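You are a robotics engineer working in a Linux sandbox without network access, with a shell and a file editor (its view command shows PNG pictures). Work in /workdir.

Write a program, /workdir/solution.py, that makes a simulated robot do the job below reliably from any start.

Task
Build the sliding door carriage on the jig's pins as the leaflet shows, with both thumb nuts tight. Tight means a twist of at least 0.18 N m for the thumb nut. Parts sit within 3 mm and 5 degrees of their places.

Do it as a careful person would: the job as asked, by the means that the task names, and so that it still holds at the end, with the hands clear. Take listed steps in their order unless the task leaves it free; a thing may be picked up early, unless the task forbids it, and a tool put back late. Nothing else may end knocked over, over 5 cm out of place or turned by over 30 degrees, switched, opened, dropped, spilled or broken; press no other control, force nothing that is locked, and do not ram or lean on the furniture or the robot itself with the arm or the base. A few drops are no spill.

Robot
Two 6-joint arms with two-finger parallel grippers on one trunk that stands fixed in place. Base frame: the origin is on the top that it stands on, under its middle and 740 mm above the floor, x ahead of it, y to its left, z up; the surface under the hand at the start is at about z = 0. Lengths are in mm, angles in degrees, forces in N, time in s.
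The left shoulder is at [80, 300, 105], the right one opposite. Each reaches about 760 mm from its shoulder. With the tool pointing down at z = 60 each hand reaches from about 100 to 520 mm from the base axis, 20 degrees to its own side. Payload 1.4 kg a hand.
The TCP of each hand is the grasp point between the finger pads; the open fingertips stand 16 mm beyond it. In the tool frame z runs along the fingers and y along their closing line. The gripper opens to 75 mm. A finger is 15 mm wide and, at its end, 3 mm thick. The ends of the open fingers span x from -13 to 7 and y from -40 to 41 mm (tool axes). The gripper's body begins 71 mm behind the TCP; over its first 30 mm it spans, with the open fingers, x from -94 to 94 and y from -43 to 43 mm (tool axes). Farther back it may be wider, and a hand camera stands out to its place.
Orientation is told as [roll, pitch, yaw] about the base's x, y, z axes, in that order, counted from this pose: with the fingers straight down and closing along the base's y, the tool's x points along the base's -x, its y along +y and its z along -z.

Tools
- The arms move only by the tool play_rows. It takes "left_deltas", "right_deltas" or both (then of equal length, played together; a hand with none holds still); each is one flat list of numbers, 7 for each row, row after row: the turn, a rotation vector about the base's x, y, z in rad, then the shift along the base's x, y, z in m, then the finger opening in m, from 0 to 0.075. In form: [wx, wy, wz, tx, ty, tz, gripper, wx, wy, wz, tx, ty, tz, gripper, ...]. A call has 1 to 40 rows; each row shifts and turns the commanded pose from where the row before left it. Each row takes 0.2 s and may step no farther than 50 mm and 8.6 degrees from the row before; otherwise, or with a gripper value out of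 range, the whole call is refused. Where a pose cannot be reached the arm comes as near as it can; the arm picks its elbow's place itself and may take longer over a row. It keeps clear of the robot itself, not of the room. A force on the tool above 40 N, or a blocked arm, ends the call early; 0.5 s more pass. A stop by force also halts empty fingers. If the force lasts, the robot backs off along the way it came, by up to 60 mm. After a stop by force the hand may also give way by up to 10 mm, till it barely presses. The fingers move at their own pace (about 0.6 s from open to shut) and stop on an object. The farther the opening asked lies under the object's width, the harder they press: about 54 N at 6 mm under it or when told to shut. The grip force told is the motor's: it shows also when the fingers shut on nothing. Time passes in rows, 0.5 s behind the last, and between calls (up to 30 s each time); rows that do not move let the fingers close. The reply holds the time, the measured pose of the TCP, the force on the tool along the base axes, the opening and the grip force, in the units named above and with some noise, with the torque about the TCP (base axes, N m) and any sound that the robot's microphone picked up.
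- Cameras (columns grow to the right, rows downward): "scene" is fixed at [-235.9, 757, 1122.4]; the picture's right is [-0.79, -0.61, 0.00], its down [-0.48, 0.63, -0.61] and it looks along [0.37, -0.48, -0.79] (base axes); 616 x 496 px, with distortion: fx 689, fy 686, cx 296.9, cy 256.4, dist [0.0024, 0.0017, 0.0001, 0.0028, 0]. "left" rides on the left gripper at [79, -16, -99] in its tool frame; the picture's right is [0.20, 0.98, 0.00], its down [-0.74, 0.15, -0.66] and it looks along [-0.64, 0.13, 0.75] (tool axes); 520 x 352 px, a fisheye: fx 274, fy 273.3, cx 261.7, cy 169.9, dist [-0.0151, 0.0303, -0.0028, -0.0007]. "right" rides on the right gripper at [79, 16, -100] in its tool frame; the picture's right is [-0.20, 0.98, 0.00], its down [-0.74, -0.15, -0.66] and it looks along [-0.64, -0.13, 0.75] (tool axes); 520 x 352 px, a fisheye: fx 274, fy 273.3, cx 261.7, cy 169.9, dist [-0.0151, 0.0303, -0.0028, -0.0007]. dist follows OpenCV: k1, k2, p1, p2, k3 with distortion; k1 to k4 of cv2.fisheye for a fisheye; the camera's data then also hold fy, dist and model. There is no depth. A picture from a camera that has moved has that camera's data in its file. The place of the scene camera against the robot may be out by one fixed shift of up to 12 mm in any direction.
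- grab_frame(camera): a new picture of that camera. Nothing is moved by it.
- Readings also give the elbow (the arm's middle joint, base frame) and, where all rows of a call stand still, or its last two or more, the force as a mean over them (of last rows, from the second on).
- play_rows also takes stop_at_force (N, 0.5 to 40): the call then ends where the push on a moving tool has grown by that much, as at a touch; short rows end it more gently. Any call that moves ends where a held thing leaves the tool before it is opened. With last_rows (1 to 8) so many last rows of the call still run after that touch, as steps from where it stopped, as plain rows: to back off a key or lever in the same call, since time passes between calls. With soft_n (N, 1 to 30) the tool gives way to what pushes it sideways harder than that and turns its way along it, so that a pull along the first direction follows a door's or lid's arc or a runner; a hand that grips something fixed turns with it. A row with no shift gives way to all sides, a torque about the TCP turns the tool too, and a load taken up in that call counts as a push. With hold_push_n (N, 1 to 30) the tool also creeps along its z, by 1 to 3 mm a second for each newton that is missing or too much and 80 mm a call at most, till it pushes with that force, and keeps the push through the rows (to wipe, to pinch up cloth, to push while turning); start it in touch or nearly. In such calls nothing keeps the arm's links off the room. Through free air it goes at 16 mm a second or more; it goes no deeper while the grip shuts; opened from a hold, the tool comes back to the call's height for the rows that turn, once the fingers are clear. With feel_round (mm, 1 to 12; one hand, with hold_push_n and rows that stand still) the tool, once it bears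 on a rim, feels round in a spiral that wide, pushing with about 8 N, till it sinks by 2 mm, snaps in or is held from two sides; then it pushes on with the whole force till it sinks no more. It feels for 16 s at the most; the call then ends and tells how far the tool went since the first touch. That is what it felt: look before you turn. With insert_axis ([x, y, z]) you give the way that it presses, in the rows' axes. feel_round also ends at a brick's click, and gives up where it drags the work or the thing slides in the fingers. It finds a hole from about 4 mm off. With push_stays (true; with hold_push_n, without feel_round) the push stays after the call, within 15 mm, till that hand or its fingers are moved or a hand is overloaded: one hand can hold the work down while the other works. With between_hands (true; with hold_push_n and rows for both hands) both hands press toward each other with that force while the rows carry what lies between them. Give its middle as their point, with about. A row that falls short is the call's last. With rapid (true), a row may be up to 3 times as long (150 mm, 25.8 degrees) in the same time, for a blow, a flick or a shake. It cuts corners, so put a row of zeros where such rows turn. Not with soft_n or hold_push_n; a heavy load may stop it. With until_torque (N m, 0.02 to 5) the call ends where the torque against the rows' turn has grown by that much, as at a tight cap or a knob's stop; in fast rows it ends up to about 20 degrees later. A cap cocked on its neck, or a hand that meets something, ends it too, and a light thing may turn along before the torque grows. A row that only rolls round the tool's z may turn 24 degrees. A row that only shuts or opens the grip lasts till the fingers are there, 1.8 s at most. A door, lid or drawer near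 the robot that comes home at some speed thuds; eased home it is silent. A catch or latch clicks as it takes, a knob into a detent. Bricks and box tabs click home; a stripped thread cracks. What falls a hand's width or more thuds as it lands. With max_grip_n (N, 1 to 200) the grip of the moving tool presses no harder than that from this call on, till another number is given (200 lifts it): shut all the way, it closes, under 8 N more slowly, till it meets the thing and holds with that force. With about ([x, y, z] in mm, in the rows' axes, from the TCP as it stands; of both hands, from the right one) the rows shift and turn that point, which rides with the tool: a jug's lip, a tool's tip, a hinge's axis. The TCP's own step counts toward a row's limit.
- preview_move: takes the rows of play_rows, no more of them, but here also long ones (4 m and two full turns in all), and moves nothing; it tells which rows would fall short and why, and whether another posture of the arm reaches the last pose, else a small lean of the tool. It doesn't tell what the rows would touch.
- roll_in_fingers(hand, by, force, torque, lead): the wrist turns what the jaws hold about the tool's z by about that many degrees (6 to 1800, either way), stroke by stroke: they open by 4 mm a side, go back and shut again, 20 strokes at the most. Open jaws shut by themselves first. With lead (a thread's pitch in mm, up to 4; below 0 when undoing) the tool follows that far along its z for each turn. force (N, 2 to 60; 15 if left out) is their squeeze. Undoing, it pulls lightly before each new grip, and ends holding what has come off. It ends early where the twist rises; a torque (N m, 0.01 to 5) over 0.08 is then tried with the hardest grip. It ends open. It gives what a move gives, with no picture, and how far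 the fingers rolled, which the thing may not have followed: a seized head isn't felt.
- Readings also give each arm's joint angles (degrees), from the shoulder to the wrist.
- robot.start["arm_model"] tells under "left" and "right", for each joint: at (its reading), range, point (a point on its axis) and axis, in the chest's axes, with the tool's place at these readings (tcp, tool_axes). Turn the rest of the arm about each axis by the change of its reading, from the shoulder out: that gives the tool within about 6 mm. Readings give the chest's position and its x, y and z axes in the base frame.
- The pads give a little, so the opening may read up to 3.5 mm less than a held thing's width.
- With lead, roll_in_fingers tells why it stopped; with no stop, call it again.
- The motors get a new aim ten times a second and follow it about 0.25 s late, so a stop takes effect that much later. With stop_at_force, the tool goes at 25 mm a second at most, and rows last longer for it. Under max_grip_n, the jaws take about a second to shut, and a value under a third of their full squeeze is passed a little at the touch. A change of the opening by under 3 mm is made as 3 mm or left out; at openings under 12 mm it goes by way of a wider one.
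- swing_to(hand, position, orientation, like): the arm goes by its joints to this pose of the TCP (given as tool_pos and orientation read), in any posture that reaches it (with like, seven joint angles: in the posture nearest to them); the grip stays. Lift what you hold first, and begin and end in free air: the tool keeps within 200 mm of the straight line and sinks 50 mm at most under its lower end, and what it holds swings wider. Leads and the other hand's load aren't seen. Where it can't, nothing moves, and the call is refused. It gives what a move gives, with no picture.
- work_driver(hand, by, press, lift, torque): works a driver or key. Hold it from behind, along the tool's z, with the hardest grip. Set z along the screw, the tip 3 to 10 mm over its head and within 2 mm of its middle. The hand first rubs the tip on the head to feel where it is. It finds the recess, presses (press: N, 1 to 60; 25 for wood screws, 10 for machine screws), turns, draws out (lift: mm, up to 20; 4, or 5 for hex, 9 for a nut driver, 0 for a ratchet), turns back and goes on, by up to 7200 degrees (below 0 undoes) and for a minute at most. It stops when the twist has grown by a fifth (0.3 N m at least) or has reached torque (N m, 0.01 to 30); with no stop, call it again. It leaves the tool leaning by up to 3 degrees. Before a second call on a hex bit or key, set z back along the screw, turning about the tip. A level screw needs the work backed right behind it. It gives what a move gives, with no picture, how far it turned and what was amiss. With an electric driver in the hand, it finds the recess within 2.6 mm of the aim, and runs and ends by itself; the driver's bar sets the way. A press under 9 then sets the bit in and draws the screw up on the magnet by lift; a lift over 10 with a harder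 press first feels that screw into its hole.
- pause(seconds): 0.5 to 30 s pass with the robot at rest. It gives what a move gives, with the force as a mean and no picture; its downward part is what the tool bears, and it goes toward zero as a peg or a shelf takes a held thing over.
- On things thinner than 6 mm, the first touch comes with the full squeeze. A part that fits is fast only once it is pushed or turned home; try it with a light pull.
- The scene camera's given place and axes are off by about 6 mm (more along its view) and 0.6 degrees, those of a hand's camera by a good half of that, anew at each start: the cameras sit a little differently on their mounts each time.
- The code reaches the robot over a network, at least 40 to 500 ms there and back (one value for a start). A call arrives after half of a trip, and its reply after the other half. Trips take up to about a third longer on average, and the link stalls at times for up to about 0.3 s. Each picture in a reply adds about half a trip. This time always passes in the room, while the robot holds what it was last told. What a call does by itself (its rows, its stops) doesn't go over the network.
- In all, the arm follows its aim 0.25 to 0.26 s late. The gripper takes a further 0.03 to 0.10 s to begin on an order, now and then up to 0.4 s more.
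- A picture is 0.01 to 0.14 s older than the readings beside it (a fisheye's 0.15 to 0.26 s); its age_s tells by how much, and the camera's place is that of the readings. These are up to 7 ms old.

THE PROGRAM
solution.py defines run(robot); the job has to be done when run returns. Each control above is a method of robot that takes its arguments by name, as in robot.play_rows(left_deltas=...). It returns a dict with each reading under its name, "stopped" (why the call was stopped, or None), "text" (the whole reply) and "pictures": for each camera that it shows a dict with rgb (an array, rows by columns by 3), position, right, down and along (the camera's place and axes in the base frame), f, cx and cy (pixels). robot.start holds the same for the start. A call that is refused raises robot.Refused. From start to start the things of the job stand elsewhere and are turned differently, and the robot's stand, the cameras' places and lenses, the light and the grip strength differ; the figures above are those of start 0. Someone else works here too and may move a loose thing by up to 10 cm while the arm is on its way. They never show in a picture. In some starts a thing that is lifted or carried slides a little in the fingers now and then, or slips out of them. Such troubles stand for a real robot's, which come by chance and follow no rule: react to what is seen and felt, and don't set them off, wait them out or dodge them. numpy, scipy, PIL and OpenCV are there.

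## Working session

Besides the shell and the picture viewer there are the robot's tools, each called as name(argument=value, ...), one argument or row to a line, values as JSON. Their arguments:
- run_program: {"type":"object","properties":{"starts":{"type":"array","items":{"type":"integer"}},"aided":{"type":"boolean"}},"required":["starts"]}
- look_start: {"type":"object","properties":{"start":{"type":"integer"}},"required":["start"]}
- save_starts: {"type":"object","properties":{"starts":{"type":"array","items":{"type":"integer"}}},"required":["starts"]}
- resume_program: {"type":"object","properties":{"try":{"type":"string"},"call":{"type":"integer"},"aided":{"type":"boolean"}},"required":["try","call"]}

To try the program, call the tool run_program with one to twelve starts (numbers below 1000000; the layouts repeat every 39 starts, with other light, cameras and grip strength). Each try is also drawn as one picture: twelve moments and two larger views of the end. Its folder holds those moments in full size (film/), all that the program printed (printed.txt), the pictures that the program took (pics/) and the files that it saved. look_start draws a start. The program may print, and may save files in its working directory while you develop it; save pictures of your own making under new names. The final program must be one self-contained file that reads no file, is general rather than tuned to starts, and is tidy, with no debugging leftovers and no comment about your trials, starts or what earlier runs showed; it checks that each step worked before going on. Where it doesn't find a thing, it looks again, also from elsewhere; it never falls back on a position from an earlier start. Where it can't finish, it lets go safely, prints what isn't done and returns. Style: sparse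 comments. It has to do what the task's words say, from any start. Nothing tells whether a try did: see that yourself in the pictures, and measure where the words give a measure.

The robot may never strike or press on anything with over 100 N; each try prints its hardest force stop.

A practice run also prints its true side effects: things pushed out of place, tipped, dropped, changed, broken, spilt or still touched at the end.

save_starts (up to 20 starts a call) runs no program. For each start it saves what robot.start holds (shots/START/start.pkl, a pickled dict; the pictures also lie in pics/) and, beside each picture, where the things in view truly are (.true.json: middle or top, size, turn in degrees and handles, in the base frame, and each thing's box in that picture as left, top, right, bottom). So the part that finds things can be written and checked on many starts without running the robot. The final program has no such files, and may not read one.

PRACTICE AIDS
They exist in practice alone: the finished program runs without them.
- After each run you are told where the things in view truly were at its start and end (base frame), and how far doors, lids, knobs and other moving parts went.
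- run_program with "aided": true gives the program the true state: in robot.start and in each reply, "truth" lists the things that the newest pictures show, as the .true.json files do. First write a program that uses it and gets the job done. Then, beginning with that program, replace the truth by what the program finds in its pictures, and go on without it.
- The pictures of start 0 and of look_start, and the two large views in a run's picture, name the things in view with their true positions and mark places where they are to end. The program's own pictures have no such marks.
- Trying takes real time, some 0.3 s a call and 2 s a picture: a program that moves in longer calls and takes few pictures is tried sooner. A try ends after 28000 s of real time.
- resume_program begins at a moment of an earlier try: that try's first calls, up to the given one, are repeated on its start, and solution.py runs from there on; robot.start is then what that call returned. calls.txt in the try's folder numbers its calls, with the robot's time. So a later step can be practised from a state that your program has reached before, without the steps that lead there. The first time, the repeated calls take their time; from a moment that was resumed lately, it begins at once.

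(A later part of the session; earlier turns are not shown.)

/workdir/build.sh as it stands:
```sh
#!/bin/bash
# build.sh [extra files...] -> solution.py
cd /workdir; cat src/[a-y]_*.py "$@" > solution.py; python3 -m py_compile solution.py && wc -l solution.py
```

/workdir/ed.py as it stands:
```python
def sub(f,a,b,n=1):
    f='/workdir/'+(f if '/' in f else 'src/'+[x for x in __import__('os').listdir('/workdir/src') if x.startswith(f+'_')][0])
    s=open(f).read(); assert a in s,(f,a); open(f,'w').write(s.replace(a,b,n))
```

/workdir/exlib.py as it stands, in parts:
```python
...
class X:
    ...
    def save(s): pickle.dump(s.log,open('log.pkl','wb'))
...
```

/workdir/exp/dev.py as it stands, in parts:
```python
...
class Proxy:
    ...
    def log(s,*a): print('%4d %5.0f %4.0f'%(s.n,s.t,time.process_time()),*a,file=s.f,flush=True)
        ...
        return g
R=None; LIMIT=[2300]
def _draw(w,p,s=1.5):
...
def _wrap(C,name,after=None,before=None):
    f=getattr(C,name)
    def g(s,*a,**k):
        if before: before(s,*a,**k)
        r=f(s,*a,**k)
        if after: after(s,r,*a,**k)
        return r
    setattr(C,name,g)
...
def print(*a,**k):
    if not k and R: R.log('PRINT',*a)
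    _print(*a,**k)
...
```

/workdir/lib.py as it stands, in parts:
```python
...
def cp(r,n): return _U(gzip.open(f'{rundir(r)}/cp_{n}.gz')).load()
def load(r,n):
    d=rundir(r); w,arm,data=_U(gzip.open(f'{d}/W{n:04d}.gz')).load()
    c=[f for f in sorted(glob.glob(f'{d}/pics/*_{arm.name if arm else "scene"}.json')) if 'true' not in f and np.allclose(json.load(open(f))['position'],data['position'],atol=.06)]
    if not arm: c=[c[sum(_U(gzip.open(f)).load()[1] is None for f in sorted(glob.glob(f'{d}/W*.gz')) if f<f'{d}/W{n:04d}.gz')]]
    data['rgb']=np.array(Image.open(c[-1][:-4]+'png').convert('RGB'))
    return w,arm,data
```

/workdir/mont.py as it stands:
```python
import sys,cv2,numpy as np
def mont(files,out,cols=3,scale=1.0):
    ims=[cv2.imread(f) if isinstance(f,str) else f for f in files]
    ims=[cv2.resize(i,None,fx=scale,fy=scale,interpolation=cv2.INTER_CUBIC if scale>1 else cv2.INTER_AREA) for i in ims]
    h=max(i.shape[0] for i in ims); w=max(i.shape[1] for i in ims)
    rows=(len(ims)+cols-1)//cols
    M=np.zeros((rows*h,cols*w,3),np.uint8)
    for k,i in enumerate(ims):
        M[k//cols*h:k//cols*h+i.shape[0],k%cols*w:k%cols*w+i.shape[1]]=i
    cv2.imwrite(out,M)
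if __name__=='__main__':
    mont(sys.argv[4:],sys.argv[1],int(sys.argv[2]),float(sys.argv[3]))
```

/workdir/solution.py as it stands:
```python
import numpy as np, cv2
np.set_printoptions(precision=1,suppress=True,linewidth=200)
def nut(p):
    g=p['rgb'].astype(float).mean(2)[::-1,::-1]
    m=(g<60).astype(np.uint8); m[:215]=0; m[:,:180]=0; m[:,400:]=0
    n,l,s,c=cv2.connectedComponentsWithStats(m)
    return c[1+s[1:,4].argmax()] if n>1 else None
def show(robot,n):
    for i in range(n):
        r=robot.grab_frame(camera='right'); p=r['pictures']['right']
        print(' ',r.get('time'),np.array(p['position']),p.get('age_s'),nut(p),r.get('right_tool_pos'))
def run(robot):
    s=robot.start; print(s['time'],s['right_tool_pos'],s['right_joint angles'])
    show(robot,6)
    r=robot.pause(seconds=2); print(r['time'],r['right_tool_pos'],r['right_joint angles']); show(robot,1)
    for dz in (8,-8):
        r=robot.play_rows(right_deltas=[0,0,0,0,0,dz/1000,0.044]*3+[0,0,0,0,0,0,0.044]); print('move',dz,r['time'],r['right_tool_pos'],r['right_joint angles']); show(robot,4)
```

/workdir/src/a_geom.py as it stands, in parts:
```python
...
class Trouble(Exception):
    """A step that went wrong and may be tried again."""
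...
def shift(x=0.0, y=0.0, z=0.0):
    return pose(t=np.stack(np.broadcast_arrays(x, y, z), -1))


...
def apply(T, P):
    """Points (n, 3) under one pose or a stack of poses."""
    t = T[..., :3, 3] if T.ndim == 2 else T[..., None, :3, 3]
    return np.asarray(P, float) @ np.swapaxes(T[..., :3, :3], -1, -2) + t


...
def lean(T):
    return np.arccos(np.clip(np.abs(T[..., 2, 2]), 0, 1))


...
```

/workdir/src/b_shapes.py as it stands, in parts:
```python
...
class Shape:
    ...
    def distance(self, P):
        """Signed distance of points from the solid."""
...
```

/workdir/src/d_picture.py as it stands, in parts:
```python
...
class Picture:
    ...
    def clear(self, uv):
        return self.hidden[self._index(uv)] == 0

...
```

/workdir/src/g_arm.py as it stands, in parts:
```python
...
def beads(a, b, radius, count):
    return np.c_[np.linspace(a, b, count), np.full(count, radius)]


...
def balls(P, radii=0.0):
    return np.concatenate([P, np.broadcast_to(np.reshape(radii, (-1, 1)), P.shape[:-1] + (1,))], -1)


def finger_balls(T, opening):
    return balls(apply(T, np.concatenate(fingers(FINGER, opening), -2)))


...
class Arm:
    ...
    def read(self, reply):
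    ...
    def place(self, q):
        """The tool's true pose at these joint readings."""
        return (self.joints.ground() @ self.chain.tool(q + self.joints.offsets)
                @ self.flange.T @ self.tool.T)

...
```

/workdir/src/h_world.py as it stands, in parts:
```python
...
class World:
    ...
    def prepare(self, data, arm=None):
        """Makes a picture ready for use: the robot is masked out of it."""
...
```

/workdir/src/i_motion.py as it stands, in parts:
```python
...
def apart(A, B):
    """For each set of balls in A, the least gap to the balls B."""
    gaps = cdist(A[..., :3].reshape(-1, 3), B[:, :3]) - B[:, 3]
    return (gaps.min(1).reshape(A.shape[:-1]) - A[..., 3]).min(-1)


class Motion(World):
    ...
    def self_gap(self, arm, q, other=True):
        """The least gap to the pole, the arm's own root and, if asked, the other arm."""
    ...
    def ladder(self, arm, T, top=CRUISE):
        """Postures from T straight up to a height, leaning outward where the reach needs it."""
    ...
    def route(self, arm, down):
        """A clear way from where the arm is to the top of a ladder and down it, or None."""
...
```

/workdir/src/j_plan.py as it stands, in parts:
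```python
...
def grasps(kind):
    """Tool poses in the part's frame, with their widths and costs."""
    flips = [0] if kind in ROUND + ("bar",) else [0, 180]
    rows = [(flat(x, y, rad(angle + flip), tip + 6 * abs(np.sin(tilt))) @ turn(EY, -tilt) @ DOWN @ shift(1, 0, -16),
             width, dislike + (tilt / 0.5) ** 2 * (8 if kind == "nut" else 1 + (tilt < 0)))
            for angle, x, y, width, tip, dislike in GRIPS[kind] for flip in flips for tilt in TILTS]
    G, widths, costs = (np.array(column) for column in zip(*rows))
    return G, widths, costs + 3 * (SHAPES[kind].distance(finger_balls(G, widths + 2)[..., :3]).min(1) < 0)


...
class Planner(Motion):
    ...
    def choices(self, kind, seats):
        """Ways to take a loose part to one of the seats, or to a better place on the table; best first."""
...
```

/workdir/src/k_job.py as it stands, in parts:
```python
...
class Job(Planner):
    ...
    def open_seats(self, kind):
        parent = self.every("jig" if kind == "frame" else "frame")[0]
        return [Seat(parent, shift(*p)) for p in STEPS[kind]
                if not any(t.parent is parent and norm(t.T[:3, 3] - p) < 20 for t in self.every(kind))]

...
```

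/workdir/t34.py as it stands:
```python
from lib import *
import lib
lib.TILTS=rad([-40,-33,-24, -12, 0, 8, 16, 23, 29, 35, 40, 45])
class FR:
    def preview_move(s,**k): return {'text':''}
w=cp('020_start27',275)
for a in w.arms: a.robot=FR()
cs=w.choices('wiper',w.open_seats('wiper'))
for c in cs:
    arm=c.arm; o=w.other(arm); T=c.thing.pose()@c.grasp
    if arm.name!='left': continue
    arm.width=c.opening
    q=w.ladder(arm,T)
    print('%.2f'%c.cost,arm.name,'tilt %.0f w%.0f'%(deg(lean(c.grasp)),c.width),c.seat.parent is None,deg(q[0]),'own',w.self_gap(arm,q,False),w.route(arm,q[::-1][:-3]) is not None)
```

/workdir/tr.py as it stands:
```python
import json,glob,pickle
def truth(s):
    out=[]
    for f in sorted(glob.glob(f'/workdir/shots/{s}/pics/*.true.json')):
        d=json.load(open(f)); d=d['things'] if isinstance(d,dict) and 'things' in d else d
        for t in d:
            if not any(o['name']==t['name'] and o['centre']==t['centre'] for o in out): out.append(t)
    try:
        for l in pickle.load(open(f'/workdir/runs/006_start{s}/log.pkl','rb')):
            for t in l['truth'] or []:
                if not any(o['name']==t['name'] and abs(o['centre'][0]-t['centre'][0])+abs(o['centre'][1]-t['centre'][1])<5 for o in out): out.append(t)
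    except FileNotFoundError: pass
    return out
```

View /workdir/v/m.png

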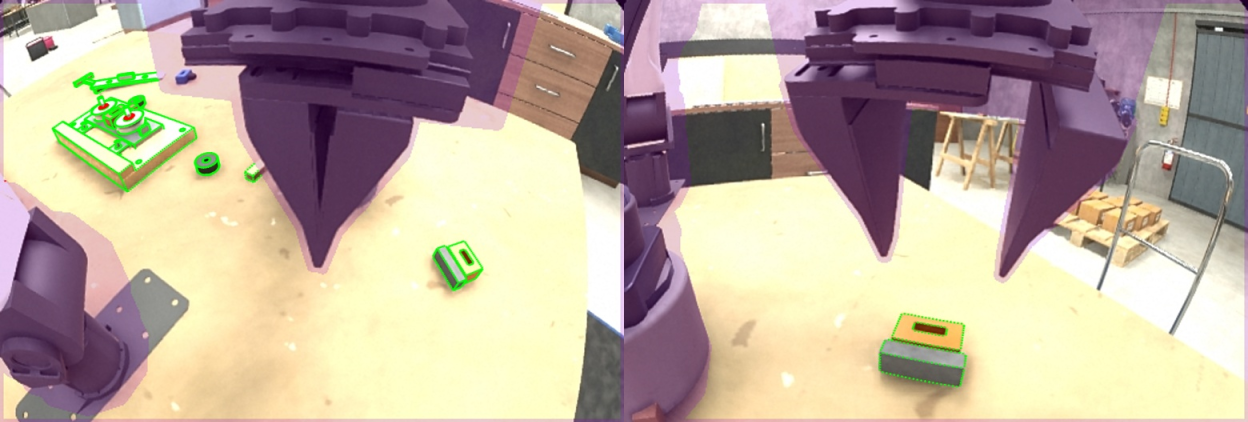

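```bash
cd /workdir && export OMP_NUM_THREADS=1 OPENBLAS_NUM_THREADS=1; cp -r src old/src_020; python3 - <<'E'
from ed import sub
sub('d','''class Picture:
''','''def drift(a, b):
    """By how many pixels the view has moved from one picture to the next."""
    a, b = (cv2.cvtColor(np.asarray(data["rgb"], np.uint8), cv2.COLOR_RGB2GRAY) for data in (a, b))
    corners = cv2.goodFeaturesToTrack(a, 100, 0.02, 20)
    return np.percentile(norm(cv2.calcOpticalFlowPyrLK(a, b, corners, None)[0] - corners, axis=-1), 70)


class Picture:
''')
sub('g','''    def holds(self):
''','''    def snapshot(self):
        """A picture from the hand once it is still; the arm can sway on without its readings showing it."""
        data = self.robot.grab_frame(camera=self.name)["pictures"][self.name]
        for seconds in (0.5, 1, 1.3, 1.7, 2, 2.4):
            self.read(self.robot.pause(seconds=seconds))
            last, data = data, self.robot.grab_frame(camera=self.name)["pictures"][self.name]
            if drift(last, data) < 2:
                break
        return data

    def holds(self):
''')
sub('h','''        camera = arm.name if arm else "scene"
        picture = self.prepare(data or self.robot.grab_frame(camera=camera)["pictures"][camera], arm)
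''','''        data = arm.snapshot() if arm else data or self.robot.grab_frame(camera="scene")["pictures"]["scene"]
        picture = self.prepare(data, arm)
''')
sub('g','''        way = np.r_[0, np.cumsum(np.maximum(norm(steps[:, :3], axis=1) / 0.14, norm(steps[:, 3:], axis=1) / 45))]
''','''        way = np.r_[0, np.cumsum(np.max([norm(steps[:, :3], axis=1) / 0.14, norm(steps[:, 3:], axis=1) / 45,
                                         np.abs(np.diff(q[:, 2])) / 0.14], 0))]
''')
sub('g','''beads(chain.base + 30 * EZ, p[1], 55, 3))''','''beads(chain.base + 25 * EZ, p[1], (42, 50, 54), 3))''')
sub('g','''    def hand(self, q):
        """The same for the hand alone, with its fingers and what they hold."""
        T = self.place(q)
        parts = [balls(apply(T, HAND[:, :3]), HAND[:, 3]), finger_balls(T, self.width)[..., ::3, :]]
''','''    def hand(self, q, opening=None):
        """The same for the hand alone, with its fingers and what they hold."""
        T, opening = self.place(q), self.opening if opening is None else opening
        parts = [balls(apply(T, HAND[:, :3]), HAND[:, 3]), finger_balls(T, opening)[..., ::3, :]]
''')
sub('i','''    def self_gap(self, arm, q, other=True):
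        """The least gap to the pole, the arm's own root and, if asked, the other arm."""
        spheres, hand = arm.spheres(q), arm.hand(q)
        moving = np.concatenate([spheres[:, 3:-len(HAND)], hand], 1)
        own = [apart(h, s[:10]) for h, s in zip(hand, spheres)]
        gaps = np.minimum(own, apart(moving, POLE) - 10)
        if other:
            o = self.other(arm)
            gaps = np.minimum(gaps, apart(moving, np.vstack([o.spheres(o.joints.read), o.hand(o.joints.read)])) - 25)
        return gaps
''','''    def self_gap(self, arm, q, whole=True, opening=None):
        """The least gap to the pole, the roots of both arms and, if asked, the whole other arm."""
        spheres, hand, other = arm.spheres(q), arm.hand(q, opening), self.other(arm)
        theirs = np.vstack([other.spheres(other.joints.read), other.hand(other.joints.read)])
        moving = np.concatenate([spheres[:, 3:-len(HAND)], hand], 1)
        gaps = np.minimum([apart(h, s[:10]) for h, s in zip(hand, spheres)],
                          apart(moving, np.vstack([POLE, theirs[:3]])) - 10)
        return np.minimum(gaps, apart(moving, theirs[3:]) - 25) if whole else gaps
''')
sub('i','''        way = self.route(arm, self.ladder(arm, T)[::-1])
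        if way is None:
            raise Trouble(f"no clear way for the {arm.name} arm")
        if opening is not None:
            arm.opening = opening
''','''        if opening is not None:
            arm.opening = opening
        way = self.route(arm, self.ladder(arm, T)[::-1])
        if way is None:
            raise Trouble(f"no clear way for the {arm.name} arm")
''')
sub('j','self.self_gap(arm, q, False)], 0)','self.self_gap(arm, q, False, opening[ok])], 0)')
sub('j','''"frame": [(0, 0, 0, 52, 2.5, 0)],''','''"frame": [(0, 0, 0, 52, 2.5, 0), (0, 0, 0, 15.6, 10, 1), (90, 0, 0, 9, 10, 3)],''')
sub('j','rad([-24, -12,','rad([-33, -24, -12,')
E
cat >> exp/dev.py <<'E'
_drift=drift
def drift(a,b):
    d=_drift(a,b); DR.append(d); return d
DR=[]
def _snap(a,r):
    if len(DR)>1: R.log('  SWAY',np.array(DR))
    ALLDR.append(DR[0]); np.save('drift.npy',ALLDR); DR.clear()
ALLDR=[]
_wrap(Arm,'snapshot',_snap)
E
sed -i 's/^lib.TILTS.*//' t34.py; python3 t34.py; python3 - <<'E'
from lib import *
w=cp('020_start13',35); t=time.time()
print([(round(c.cost,1),c.arm.name,c.width,c.opening,round(deg(lean(c.grasp))),c.seat.parent is None) for c in w.choices('frame',w.open_seats('frame'))[:4]],time.time()-t)
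f=sorted(glob.glob('/workdir/runs/021_start37/pics/*right.png'))[-15:]
im=[{'rgb':np.array(Image.open(x).convert('RGB'))} for x in f]
print([round(float(drift(a,b)),1) for a,b in zip(im,im[1:])])
E
```

```text
6.14 left tilt 24 w40 False [-31.75  -3.36 141.18  61.95  81.55  25.7 ] own [ 4.13  7.23  5.31  2.41  3.05 -1.29 -1.52] False
7.02 left tilt 33 w40 False [-34.45   6.81 137.2   64.69  79.34  21.7 ] own [ 6.41  8.27  7.84  6.8   4.8  -0.57 -0.76] False
7.21 left tilt 24 w40 True [-31.75  -3.36 141.18  61.95  81.55  25.7 ] own [ 4.13  7.23  5.31  2.41  3.05 -1.29 -1.52] False
8.08 left tilt 33 w40 True [-34.45   6.81 137.2   64.69  79.34  21.7 ] own [ 6.41  8.27  7.84  6.8   4.8  -0.57 -0.76] False
[(np.float64(1.5), 'left', np.float64(15.6), np.float64(31.6), 0, False), (np.float64(1.8), 'left', np.float64(15.6), np.float64(31.6), 8, False), (np.float64(2.6), 'left', np.float64(15.6), np.float64(31.6), 12, False), (np.float64(2.7), 'left', np.float64(15.6), np.float64(31.6), 12, False)] 0.20603632926940918
[6.1, 15.6, 15.3, 10.9, 12.8, 17.0, 39.5, 0.4, 0.1, 0.2, 28.8, 0.4, 0.5, 0.4]
```

```bash
cd /workdir && export OMP_NUM_THREADS=1 OPENBLAS_NUM_THREADS=1; sed -i 's/arm.width=c.opening/arm.opening=c.opening/; s/^for a in w.arms: a.robot=FR()/for a in w.arms: a.robot=FR(); a.bulk[0][1][:,3]=(42,50,54)/; s/    if arm.name!=.left.: continue//' t34.py; python3 t34.py
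```

```text
6.14 left tilt 24 w40 False [-31.75  -3.36 141.18  61.95  81.55  25.7 ] own [4.13 7.23 9.08 6.45 7.34 4.95 4.72] True
6.33 left tilt 24 w34 False [-29.2   -7.56 144.08  62.84  80.6   28.11] own [ 3.13 -1.59 -5.35 -6.55 -4.52 -3.76] False
7.02 left tilt 33 w40 False [-34.45   6.81 137.2   64.69  79.34  21.7 ] own [ 6.41  8.27  7.84  9.97 10.65  5.6   5.39] True
7.21 left tilt 24 w40 True [-31.75  -3.36 141.18  61.95  81.55  25.7 ] own [4.13 7.23 9.08 6.45 7.34 4.95 4.72] True
7.40 left tilt 24 w34 True [-29.2   -7.56 144.08  62.84  80.6   28.11] own [ 3.13 -1.59 -5.35 -6.55 -4.52 -3.76] False
8.08 left tilt 33 w40 True [-34.45   6.81 137.2   64.69  79.34  21.7 ] own [ 6.41  8.27  7.84  9.97 10.65  5.6   5.39] True
```

```bash
cd /workdir && sed -i 's/LIMIT=\[2300\]/LIMIT=[2700]/' exp/dev.py && ./build.sh exp/dev.py && python3 -c "import ast;ast.parse(open('solution.py').read())" && df -h /workdir | tail -1
```

```text
2131 solution.py
/dev/vda        252G  6.8G   75G   9% /
```

run_program(
  starts=[13,27,37,15,16,17,19,20],
)

```text
start 13: the program ran to its end; ended at 1330 s after 947 calls; force stops 0; side effects: none; picture: runs/022_start13/film.png
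truly, at the start (base frame, mm): carriage frame middle [280.0, 182.0, 22.0], turned 89.0 degrees; axle bush middle [516.0, 451.0, 10.0], turned 16.0 degrees; grooved door wheel middle [378.0, 229.0, 8.0], turned -122.0 degrees; axle bush middle [263.0, -328.0, 10.0], turned 119.0 degrees; grooved door wheel middle [595.0, -231.0, 8.0], turned 25.0 degrees; anti-jump block middle [359.0, -220.0, 9.0], turned 80.0 degrees; end buffer middle [519.0, -243.0, 9.0], turned -48.0 degrees; track wiper middle [466.0, 286.0, 9.0], turned -7.0 degrees; cover bar middle [216.0, -141.0, 9.0], turned 59.0 degrees; thumb nut middle [131.0, 136.0, 8.0], turned -132.0 degrees; thumb nut middle [495.0, 122.0, 8.0], turned 49.0 degrees; leaflet middle [664.0, 61.0, 133.0], turned -100.0 degrees
truly, at the end (base frame, mm): carriage frame middle [382.0, 71.0, 40.0], turned -90.0 degrees; grooved door wheel middle [371.0, 114.0, 36.0], turned 149.0 degrees; grooved door wheel middle [370.0, 28.0, 36.0], turned 55.0 degrees; anti-jump block middle [361.0, 71.0, 35.0], turned -90.0 degrees; end buffer middle [370.0, -14.0, 35.0], turned -91.0 degrees; track wiper middle [371.0, 154.0, 35.0], turned -91.0 degrees; cover bar middle [370.0, 70.0, 53.0], turned 90.0 degrees; thumb nut middle [370.0, 114.0, 58.0], turned -102.0 degrees; thumb nut middle [370.0, 28.0, 58.0], turned -10.0 degrees

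start 27: the program ran to its end; ended at 1618 s after 947 calls; force stops 0; side effects: none; picture: runs/022_start27/film.png
truly, at the start (base frame, mm): carriage frame middle [296.0, 492.0, 28.0], turned 90.0 degrees; axle bush middle [229.0, 207.0, 10.0], turned -105.0 degrees; grooved door wheel middle [449.0, 323.0, 8.0], turned 2.0 degrees; axle bush middle [488.0, 27.0, 10.0], turned -100.0 degrees; grooved door wheel middle [458.0, -145.0, 8.0], turned 64.0 degrees; anti-jump block middle [292.0, 17.0, 9.0], turned 20.0 degrees; end buffer middle [344.0, -384.0, 9.0], turned -62.0 degrees; track wiper middle [160.0, 296.0, 9.0], turned -122.0 degrees; cover bar middle [219.0, -378.0, 9.0], turned 118.0 degrees; thumb nut middle [471.0, 492.0, 8.0], turned -133.0 degrees; thumb nut middle [492.0, -322.0, 8.0], turned -150.0 degrees; leaflet middle [664.0, 129.0, 133.0], turned -102.0 degrees
truly, at the end (base frame, mm): carriage frame middle [382.0, 70.0, 40.0], turned -90.0 degrees; grooved door wheel middle [370.0, 113.0, 36.0], turned -43.0 degrees; grooved door wheel middle [369.0, 27.0, 36.0], turned 77.0 degrees; anti-jump block middle [361.0, 71.0, 35.0], turned -90.0 degrees; end buffer middle [369.0, -15.0, 35.0], turned -91.0 degrees; track wiper middle [370.0, 154.0, 35.0], turned -90.0 degrees; cover bar middle [370.0, 70.0, 53.0], turned 89.0 degrees; thumb nut middle [370.0, 113.0, 58.0], turned 108.0 degrees; thumb nut middle [370.0, 27.0, 58.0], turned -34.0 degrees

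start 37: the program ran to its end; ended at 1329 s after 937 calls; force stops 0; side effects: none; picture: runs/022_start37/film.png
truly, at the start (base frame, mm): carriage frame middle [156.0, 611.0, 22.0], turned 43.0 degrees; axle bush middle [321.0, 428.0, 10.0], turned -67.0 degrees; grooved door wheel middle [410.0, 480.0, 8.0], turned 167.0 degrees; axle bush middle [147.0, 255.0, 10.0], turned 91.0 degrees; grooved door wheel middle [275.0, 91.0, 8.0], turned 47.0 degrees; anti-jump block middle [200.0, 62.0, 9.0], turned -157.0 degrees; end buffer middle [393.0, 123.0, 9.0], turned -94.0 degrees; track wiper middle [495.0, 573.0, 9.0], turned 4.0 degrees; cover bar middle [463.0, 34.0, 9.0], turned -95.0 degrees; thumb nut middle [247.0, 287.0, 8.0], turned 171.0 degrees; thumb nut middle [589.0, -1.0, 8.0], turned 45.0 degrees; leaflet middle [630.0, 314.0, 133.0], turned -89.0 degrees
truly, at the end (base frame, mm): carriage frame middle [382.0, 271.0, 40.0], turned -90.0 degrees; grooved door wheel middle [370.0, 314.0, 36.0], turned -165.0 degrees; grooved door wheel middle [369.0, 228.0, 36.0], turned 46.0 degrees; anti-jump block middle [361.0, 271.0, 35.0], turned -91.0 degrees; end buffer middle [370.0, 185.0, 35.0], turned -91.0 degrees; track wiper middle [371.0, 354.0, 35.0], turned -90.0 degrees; cover bar middle [370.0, 271.0, 53.0], turned -91.0 degrees; thumb nut middle [370.0, 228.0, 58.0], turned 124.0 degrees; thumb nut middle [370.0, 314.0, 58.0], turned 135.0 degrees

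start 15: the program ran to its end; ended at 1231 s after 927 calls; force stops 0; side effects: none; picture: runs/022_start15/film.png
truly, at the start (base frame, mm): carriage frame middle [227.0, 357.0, 22.0], turned -121.0 degrees; axle bush middle [160.0, 156.0, 10.0], turned 23.0 degrees; grooved door wheel middle [258.0, 161.0, 8.0], turned -160.0 degrees; axle bush middle [414.0, -174.0, 10.0], turned -42.0 degrees; grooved door wheel middle [246.0, -44.0, 8.0], turned -19.0 degrees; anti-jump block middle [491.0, -364.0, 9.0], turned -176.0 degrees; end buffer middle [399.0, -229.0, 9.0], turned 107.0 degrees; track wiper middle [255.0, 72.0, 9.0], turned -15.0 degrees; cover bar middle [384.0, -397.0, 9.0], turned -40.0 degrees; thumb nut middle [516.0, 343.0, 8.0], turned -29.0 degrees; thumb nut middle [480.0, -157.0, 8.0], turned -6.0 degrees; leaflet middle [647.0, -108.0, 133.0], turned -92.0 degrees; taped screw carton middle [750.0, 510.0, 30.0], turned -84.0 degrees
truly, at the end (base frame, mm): carriage frame middle [382.0, -29.0, 40.0], turned -90.0 degrees; grooved door wheel middle [371.0, 14.0, 36.0], turned -176.0 degrees; grooved door wheel middle [369.0, -72.0, 36.0], turned -4.0 degrees; anti-jump block middle [361.0, -29.0, 35.0], turned -91.0 degrees; end buffer middle [369.0, -115.0, 35.0], turned -91.0 degrees; track wiper middle [371.0, 54.0, 35.0], turned -91.0 degrees; cover bar middle [370.0, -30.0, 53.0], turned 90.0 degrees; thumb nut middle [370.0, 14.0, 58.0], turned -71.0 degrees; thumb nut middle [370.0, -72.0, 58.0], turned -52.0 degrees

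start 16: the program ran to its end; ended at 1716 s after 942 calls; force stops 0; side effects: none; picture: runs/022_start16/film.png
truly, at the start (base frame, mm): carriage frame middle [154.0, -34.0, 22.0], turned 116.0 degrees; axle bush middle [484.0, 222.0, 10.0], turned 14.0 degrees; grooved door wheel middle [201.0, 211.0, 8.0], turned -60.0 degrees; axle bush middle [476.0, -357.0, 10.0], turned 148.0 degrees; grooved door wheel middle [590.0, -436.0, 8.0], turned -166.0 degrees; anti-jump block middle [491.0, -266.0, 9.0], turned -32.0 degrees; end buffer middle [219.0, -191.0, 9.0], turned -143.0 degrees; track wiper middle [524.0, 117.0, 9.0], turned 92.0 degrees; cover bar middle [291.0, -501.0, 19.0], turned -84.0 degrees; thumb nut middle [455.0, 36.0, 8.0], turned 39.0 degrees; thumb nut middle [286.0, -86.0, 8.0], turned -47.0 degrees; leaflet middle [656.0, -172.0, 133.0], turned -94.0 degrees; taped screw carton middle [750.0, 310.0, 30.0], turned -84.0 degrees
truly, at the end (base frame, mm): carriage frame middle [382.0, -229.0, 40.0], turned -90.0 degrees; axle bush middle [370.0, -272.0, 35.0], turned -105.0 degrees; grooved door wheel middle [371.0, -186.0, 36.0], turned -91.0 degrees; axle bush middle [371.0, -186.0, 35.0], turned -168.0 degrees; grooved door wheel middle [370.0, -272.0, 36.0], turned -150.0 degrees; anti-jump block middle [361.0, -229.0, 35.0], turned -91.0 degrees; end buffer middle [370.0, -315.0, 35.0], turned -90.0 degrees; track wiper middle [371.0, -146.0, 35.0], turned -91.0 degrees; cover bar middle [371.0, -229.0, 53.0], turned 89.0 degrees; thumb nut middle [370.0, -272.0, 58.0], turned 109.0 degrees; thumb nut middle [370.0, -186.0, 58.0], turned -91.0 degrees
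Mishap while fitting the wiper: the grip missed

start 17: the program ran to its end; ended at 1605 s after 894 calls; force stops 0; side effects: none; picture: runs/022_start17/film.png
truly, at the start (base frame, mm): carriage frame middle [187.0, 446.0, 28.0], turned -4.0 degrees; axle bush middle [404.0, 312.0, 10.0], turned -140.0 degrees; grooved door wheel middle [483.0, 207.0, 8.0], turned -2.0 degrees; axle bush middle [458.0, 31.0, 10.0], turned -66.0 degrees; grooved door wheel middle [463.0, -261.0, 8.0], turned 116.0 degrees; anti-jump block middle [435.0, -73.0, 9.0], turned -21.0 degrees; end buffer middle [230.0, 128.0, 9.0], turned 39.0 degrees; track wiper middle [463.0, 546.0, 9.0], turned -103.0 degrees; cover bar middle [260.0, -103.0, 16.0], turned 72.0 degrees; thumb nut middle [242.0, 616.0, 8.0], turned -21.0 degrees; thumb nut middle [336.0, -207.0, 8.0], turned -172.0 degrees; leaflet middle [674.0, 153.0, 133.0], turned -85.0 degrees
truly, at the end (base frame, mm): carriage frame middle [382.0, 171.0, 40.0], turned -90.0 degrees; grooved door wheel middle [370.0, 127.0, 36.0], turned -47.0 degrees; grooved door wheel middle [371.0, 213.0, 36.0], turned -154.0 degrees; anti-jump block middle [361.0, 171.0, 35.0], turned -91.0 degrees; end buffer middle [370.0, 85.0, 35.0], turned -90.0 degrees; track wiper middle [371.0, 254.0, 35.0], turned -91.0 degrees; cover bar middle [370.0, 171.0, 53.0], turned 89.0 degrees; thumb nut middle [370.0, 128.0, 58.0], turned -142.0 degrees; thumb nut middle [370.0, 214.0, 58.0], turned -143.0 degrees

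start 19: the program ran to its end; ended at 1203 s after 917 calls; force stops 0; side effects: none; picture: runs/022_start19/film.png
truly, at the start (base frame, mm): carriage frame middle [361.0, 701.0, 22.0], turned -30.0 degrees; axle bush middle [513.0, 396.0, 10.0], turned 166.0 degrees; grooved door wheel middle [133.0, 598.0, 8.0], turned -180.0 degrees; axle bush middle [298.0, 187.0, 10.0], turned 154.0 degrees; grooved door wheel middle [485.0, 23.0, 8.0], turned 180.0 degrees; anti-jump block middle [359.0, -48.0, 9.0], turned 122.0 degrees; end buffer middle [517.0, 268.0, 9.0], turned 165.0 degrees; track wiper middle [212.0, 299.0, 9.0], turned -148.0 degrees; cover bar middle [139.0, 111.0, 9.0], turned 17.0 degrees; thumb nut middle [421.0, 579.0, 8.0], turned 118.0 degrees; thumb nut middle [369.0, 52.0, 8.0], turned -58.0 degrees; leaflet middle [672.0, 244.0, 133.0], turned -86.0 degrees
truly, at the end (base frame, mm): carriage frame middle [382.0, 271.0, 40.0], turned -90.0 degrees; grooved door wheel middle [369.0, 227.0, 36.0], turned 61.0 degrees; grooved door wheel middle [370.0, 314.0, 36.0], turned -107.0 degrees; anti-jump block middle [361.0, 271.0, 35.0], turned -90.0 degrees; end buffer middle [369.0, 185.0, 35.0], turned -91.0 degrees; track wiper middle [371.0, 354.0, 35.0], turned -90.0 degrees; cover bar middle [370.0, 270.0, 53.0], turned -91.0 degrees; thumb nut middle [370.0, 314.0, 58.0], turned 95.0 degrees; thumb nut middle [370.0, 228.0, 58.0], turned -75.0 degrees
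Mishap while fitting the wiper: the grip missed
Mishap while fitting the wiper: the grip missed
Mishap while fitting the bar: the left arm was stopped: stopped in row 6 (left hand): the held thing left the tool; the commanded pose is now the measured one

start 20: the program ran to its end; ended at 1359 s after 966 calls; force stops 0; side effects: none; picture: runs/022_start20/film.png
truly, at the start (base frame, mm): carriage frame middle [291.0, 318.0, 32.0], turned -119.0 degrees; axle bush middle [409.0, 378.0, 10.0], turned -124.0 degrees; grooved door wheel middle [278.0, 4.0, 8.0], turned 62.0 degrees; axle bush middle [287.0, -177.0, 10.0], turned 34.0 degrees; grooved door wheel middle [446.0, -256.0, 8.0], turned -135.0 degrees; anti-jump block middle [454.0, -415.0, 9.0], turned -173.0 degrees; end buffer middle [467.0, -161.0, 9.0], turned -73.0 degrees; track wiper middle [427.0, 195.0, 9.0], turned 161.0 degrees; cover bar middle [603.0, -361.0, 9.0], turned 103.0 degrees; thumb nut middle [464.0, 295.0, 8.0], turned -172.0 degrees; thumb nut middle [237.0, -123.0, 8.0], turned -42.0 degrees; leaflet middle [630.0, 59.0, 133.0], turned -84.0 degrees; taped screw carton middle [750.0, 510.0, 30.0], turned -84.0 degrees
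truly, at the end (base frame, mm): carriage frame middle [382.0, -30.0, 40.0], turned -90.0 degrees; grooved door wheel middle [370.0, 13.0, 36.0], turned 16.0 degrees; grooved door wheel middle [369.0, -73.0, 36.0], turned -60.0 degrees; anti-jump block middle [361.0, -30.0, 35.0], turned -91.0 degrees; end buffer middle [369.0, -115.0, 35.0], turned -90.0 degrees; track wiper middle [371.0, 54.0, 35.0], turned -90.0 degrees; cover bar middle [370.0, -30.0, 53.0], turned 89.0 degrees; thumb nut middle [370.0, 13.0, 58.0], turned 46.0 degrees; thumb nut middle [370.0, -73.0, 58.0], turned -45.0 degrees
```

```bash
cd /workdir; export OMP_NUM_THREADS=1 OPENBLAS_NUM_THREADS=1; for d in runs/022_*; do echo $d $(grep -c SWAY $d/log.txt) $(python3 -c "
import numpy as np; d=np.load('$d/drift.npy'); print(len(d),np.percentile(d,[50,90,99,100]).round(1))") $(grep -B4 TIGHT $d/log.txt | grep torque | sed -E 's/.*torque \[ *[-0-9.]+ +[-0-9.]+ +([-0-9.]+) *\].*/\1/' | tr '\n' ' '); done; grep -h SWAY runs/022_*/log.txt | cut -c1-90 | head -12; grep -B12 -A1 "PRINT" runs/022_start16/log.txt | sed -E 's/ +/ /g' | cut -c1-150;  grep -B7 "PRINT" runs/022_start19/log.txt | sed -E 's/ +/ /g' | cut -c1-150
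```

```text
runs/022_start13 1 102 [0.3 0.8 1.2 3.7] 0.26 0.37 0.31 0.39 0.47
runs/022_start15 2 101 [0.4 0.9 2.4 3.3] 0.25 0.38 0.26 0.37 0.54
runs/022_start16 2 106 [0.4 0.9 2.2 6. ] 0.27 0.47 0.23 0.36 0.32 0.49
runs/022_start17 0 105 [0.3 0.6 1.2 1.6] 0.24 0.36 0.31 0.42 0.39
runs/022_start19 0 106 [0.3 0.6 1.4 1.8] 0.29 0.41 0.25 0.34 0.21 0.39
runs/022_start20 2 105 [0.3 0.8 2.3 2.6] 0.32 0.42 0.36 0.41
runs/022_start27 1 106 [ 0.3 0.7 1.3 30.4] 0.33 0.46 0.27 0.34 0.45
runs/022_start37 5 110 [ 0.3 0.9 7.1 75.5] 0.3 0.41 0.31 0.44 0.41
 590   737   48   SWAY [3.74 1.09]
 536   626   47   SWAY [3.26 0.28]
 584   689   51   SWAY [2.41 1.22]
 407   684   34   SWAY [2.25 1.45]
 533   889   40   SWAY [5.96 0.27]
 345   434   36   SWAY [2.64 0.39]
 458   592   43   SWAY [2.29 0.44]
 564   868   46   SWAY [30.42  1.07]
 523   628   45   SWAY [5.27 3.98 0.39]
 531   637   46   SWAY [75.5   2.22  0.14]
 538   645   47   SWAY [5.39 0.36]
 548   657   49   SWAY [7.26 0.4 ]
 395 656 34 at [ 0.44 -0.5 0. ] lag [ 0.13 -1.03 2.87] F [-0.2 0.3 3.8] w 33.2 1
 396 657 34 at [ 0.05 -0.31 0.42] lag [-0.27 -0.83 0.27] F [ 0.4 -0.1 1. ] w 33.2 1
 396 657 34 homed 0.0
 397 659 34 grip 50.2 -> 50.3 [ 0.2 -0.1 0.1] 0.1
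 398 662 34 PUT wiper [150. 68.57 0. ] tilt 0.0 yaw -90.0
 398 662 34 plan wiper 0.33 right [150. 68.6 0. ] tilt 0 w34/50 seat [-77. 0. 8.]
 407 684 34 SWAY [2.25 1.45]
 407 684 34 look r wip:0.97 res:0.70 
 407 684 34 plan wiper 0.16 right [149.5 68.1 0. ] tilt 0 w34/50 seat [-77. 0. 8.]
 411 689 35 look r wip:0.85 res:0.69 
 415 695 35 descended [ 0.07 0.13 -0.38] [-0.09 0.01 -0.47]
 416 696 35 grip 26.0 -> 38.5 [-0.5 -1. -0.5] 53.8
 416 696 35 PRINT Mishap while fitting the wiper: the grip missed
 417 698 35 grip 48.5 -> 48.4 [-0.2 -0.6 1.1] 0.2
 307 358 28 CHECKPOINT wiper
 307 358 28 plan wiper 1.06 left [207.7 293.7 0.1] tilt 12 w34/50 seat [-77. 0. 8.]
 312 364 28 look l jig:0.81 fra:0.85 blo:0.90 wip:0.96 buf:0.86 whe:0.92 
 312 364 29 plan wiper 0.95 left [207.7 293.7 0.1] tilt 12 w34/50 seat [-77. 0. 8.]
 317 367 29 look l jig:0.74 blo:0.89 wip:0.95 buf:0.78 whe:0.91 
 320 370 29 descended [ 0.04 -0.09 0.23] [-0.36 0.23 0.11]
 321 372 29 grip 26.0 -> 38.5 [-0.2 -0.4 1.5] 57.2
 321 372 29 PRINT Mishap while fitting the wiper: the grip missed
--
 351 411 31 PUT wiper [176.15 -68.57 0. ] tilt 0.0 yaw 150.0
 351 411 32 plan wiper 0.34 left [176.2 -68.6 0. ] tilt 0 w34/50 seat [-77. 0. 8.]
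 355 418 32 look l jig:0.77 bar:0.70 wip:0.97 buf:0.66 nut:0.86 res:0.63 lea:0.91 
 355 418 32 plan wiper 0.23 left [176.5 -68.6 -0. ] tilt 0 w34/50 seat [-77. 0. 8.]
 360 421 32 look l wip:0.96 buf:0.46 nut:0.86 res:0.69 lea:0.96 
 363 424 33 descended [-0. -0.15 -0.1 ] [ 0.23 0.72 -0.45]
 364 426 33 grip 26.0 -> 38.5 [ 0.4 -0.5 1.4] 56.8
 364 426 33 PRINT Mishap while fitting the wiper: the grip missed
--
 449 522 38 look l bar:0.90 nut:0.84 res:0.67 
 449 522 39 plan bar 0.31 left [139. 108.7 0.4] tilt 0 w8/24 seat [ 0. 0. 27.]
 454 526 39 look l bar:0.94 nut:0.77 res:0.63 
 458 529 39 descended [ 0.06 -0.33 0.11] [-0.09 0.41 -0.18]
 459 530 39 grip 0.0 -> 7.0 [0. 0.6 1.4] 57.1
 463 534 39 look l bar:0.91 nut:0.86 res:0.68 held [-0.3 -0.92 0.16 -0.74 0.04 0.35]
 465 537 39 STOP play_rows stopped in row 6 (left hand): the held thing left the tool; the commanded pose is now the measured one []
 465 537 39 PRINT Mishap while fitting the bar: the left arm was stopped: stopped in row 6 (left hand): the held thing left the tool; the commanded po
```

```bash
cd /workdir && export OMP_NUM_THREADS=1 OPENBLAS_NUM_THREADS=1; python3 - <<'E'
from lib import *
for k in GRIPS:
    G,wd,c=grasps(k)
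    a=SHAPES[k].distance(finger_balls(G,wd+2)[...,:3]).min(1)<0
    b=np.min([SHAPES[k].distance(finger_balls(shift(z=-z)@G,wd+2)[...,:3]).min(1) for z in (0,1,2)],0)<0
    print(k,[''.join('X' if x else 'o' if y else '.' for x,y in zip(p,q)) for p,q in zip(a.reshape(-1,len(TILTS)),b.reshape(-1,len(TILTS)))])
E
```

```text
frame ['...........', '...........', '....ooooooo', '....ooooooo', '....ooooooo', '....ooooooo']
bush ['...........']
wheel ['...........']
block ['...........', '...........', '...........', '...........']
wiper ['........ooo', 'XXXo.......', '...........', 'XX.........', '...........', '...........', '...........', '...........']
buffer ['...........', '...........', '...........', '...........']
bar ['....ooooooo', '....ooooooo']
nut ['...........']
```

```bash
cd /workdir && export OMP_NUM_THREADS=1 OPENBLAS_NUM_THREADS=1; python3 - <<'E'
from ed import sub
sub('j','finger_balls(G, widths + 2)[..., :3]).min(1) < 0)','finger_balls(shift(z=-1) @ G, widths + 2)[..., :3]).min(1) < 0)')
from lib import *
for k in ('frame','wiper','bar'):
    G,wd,c=grasps(k)
    b=SHAPES[k].distance(finger_balls(shift(z=-1)@G,wd+2)[...,:3]).min(1)<0
    print(k,[''.join('X' if x else '.' for x in p) for p in b.reshape(-1,len(TILTS))])
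E
./build.sh exp/dev.py
```

```text
frame ['...........', '...........', '...........', '...........', '...........', '...........']
wiper ['..........X', 'XXXX.......', '...........', 'XX.........', '...........', '...........', '...........', '...........']
bar ['...........', '...........']
2131 solution.py
```

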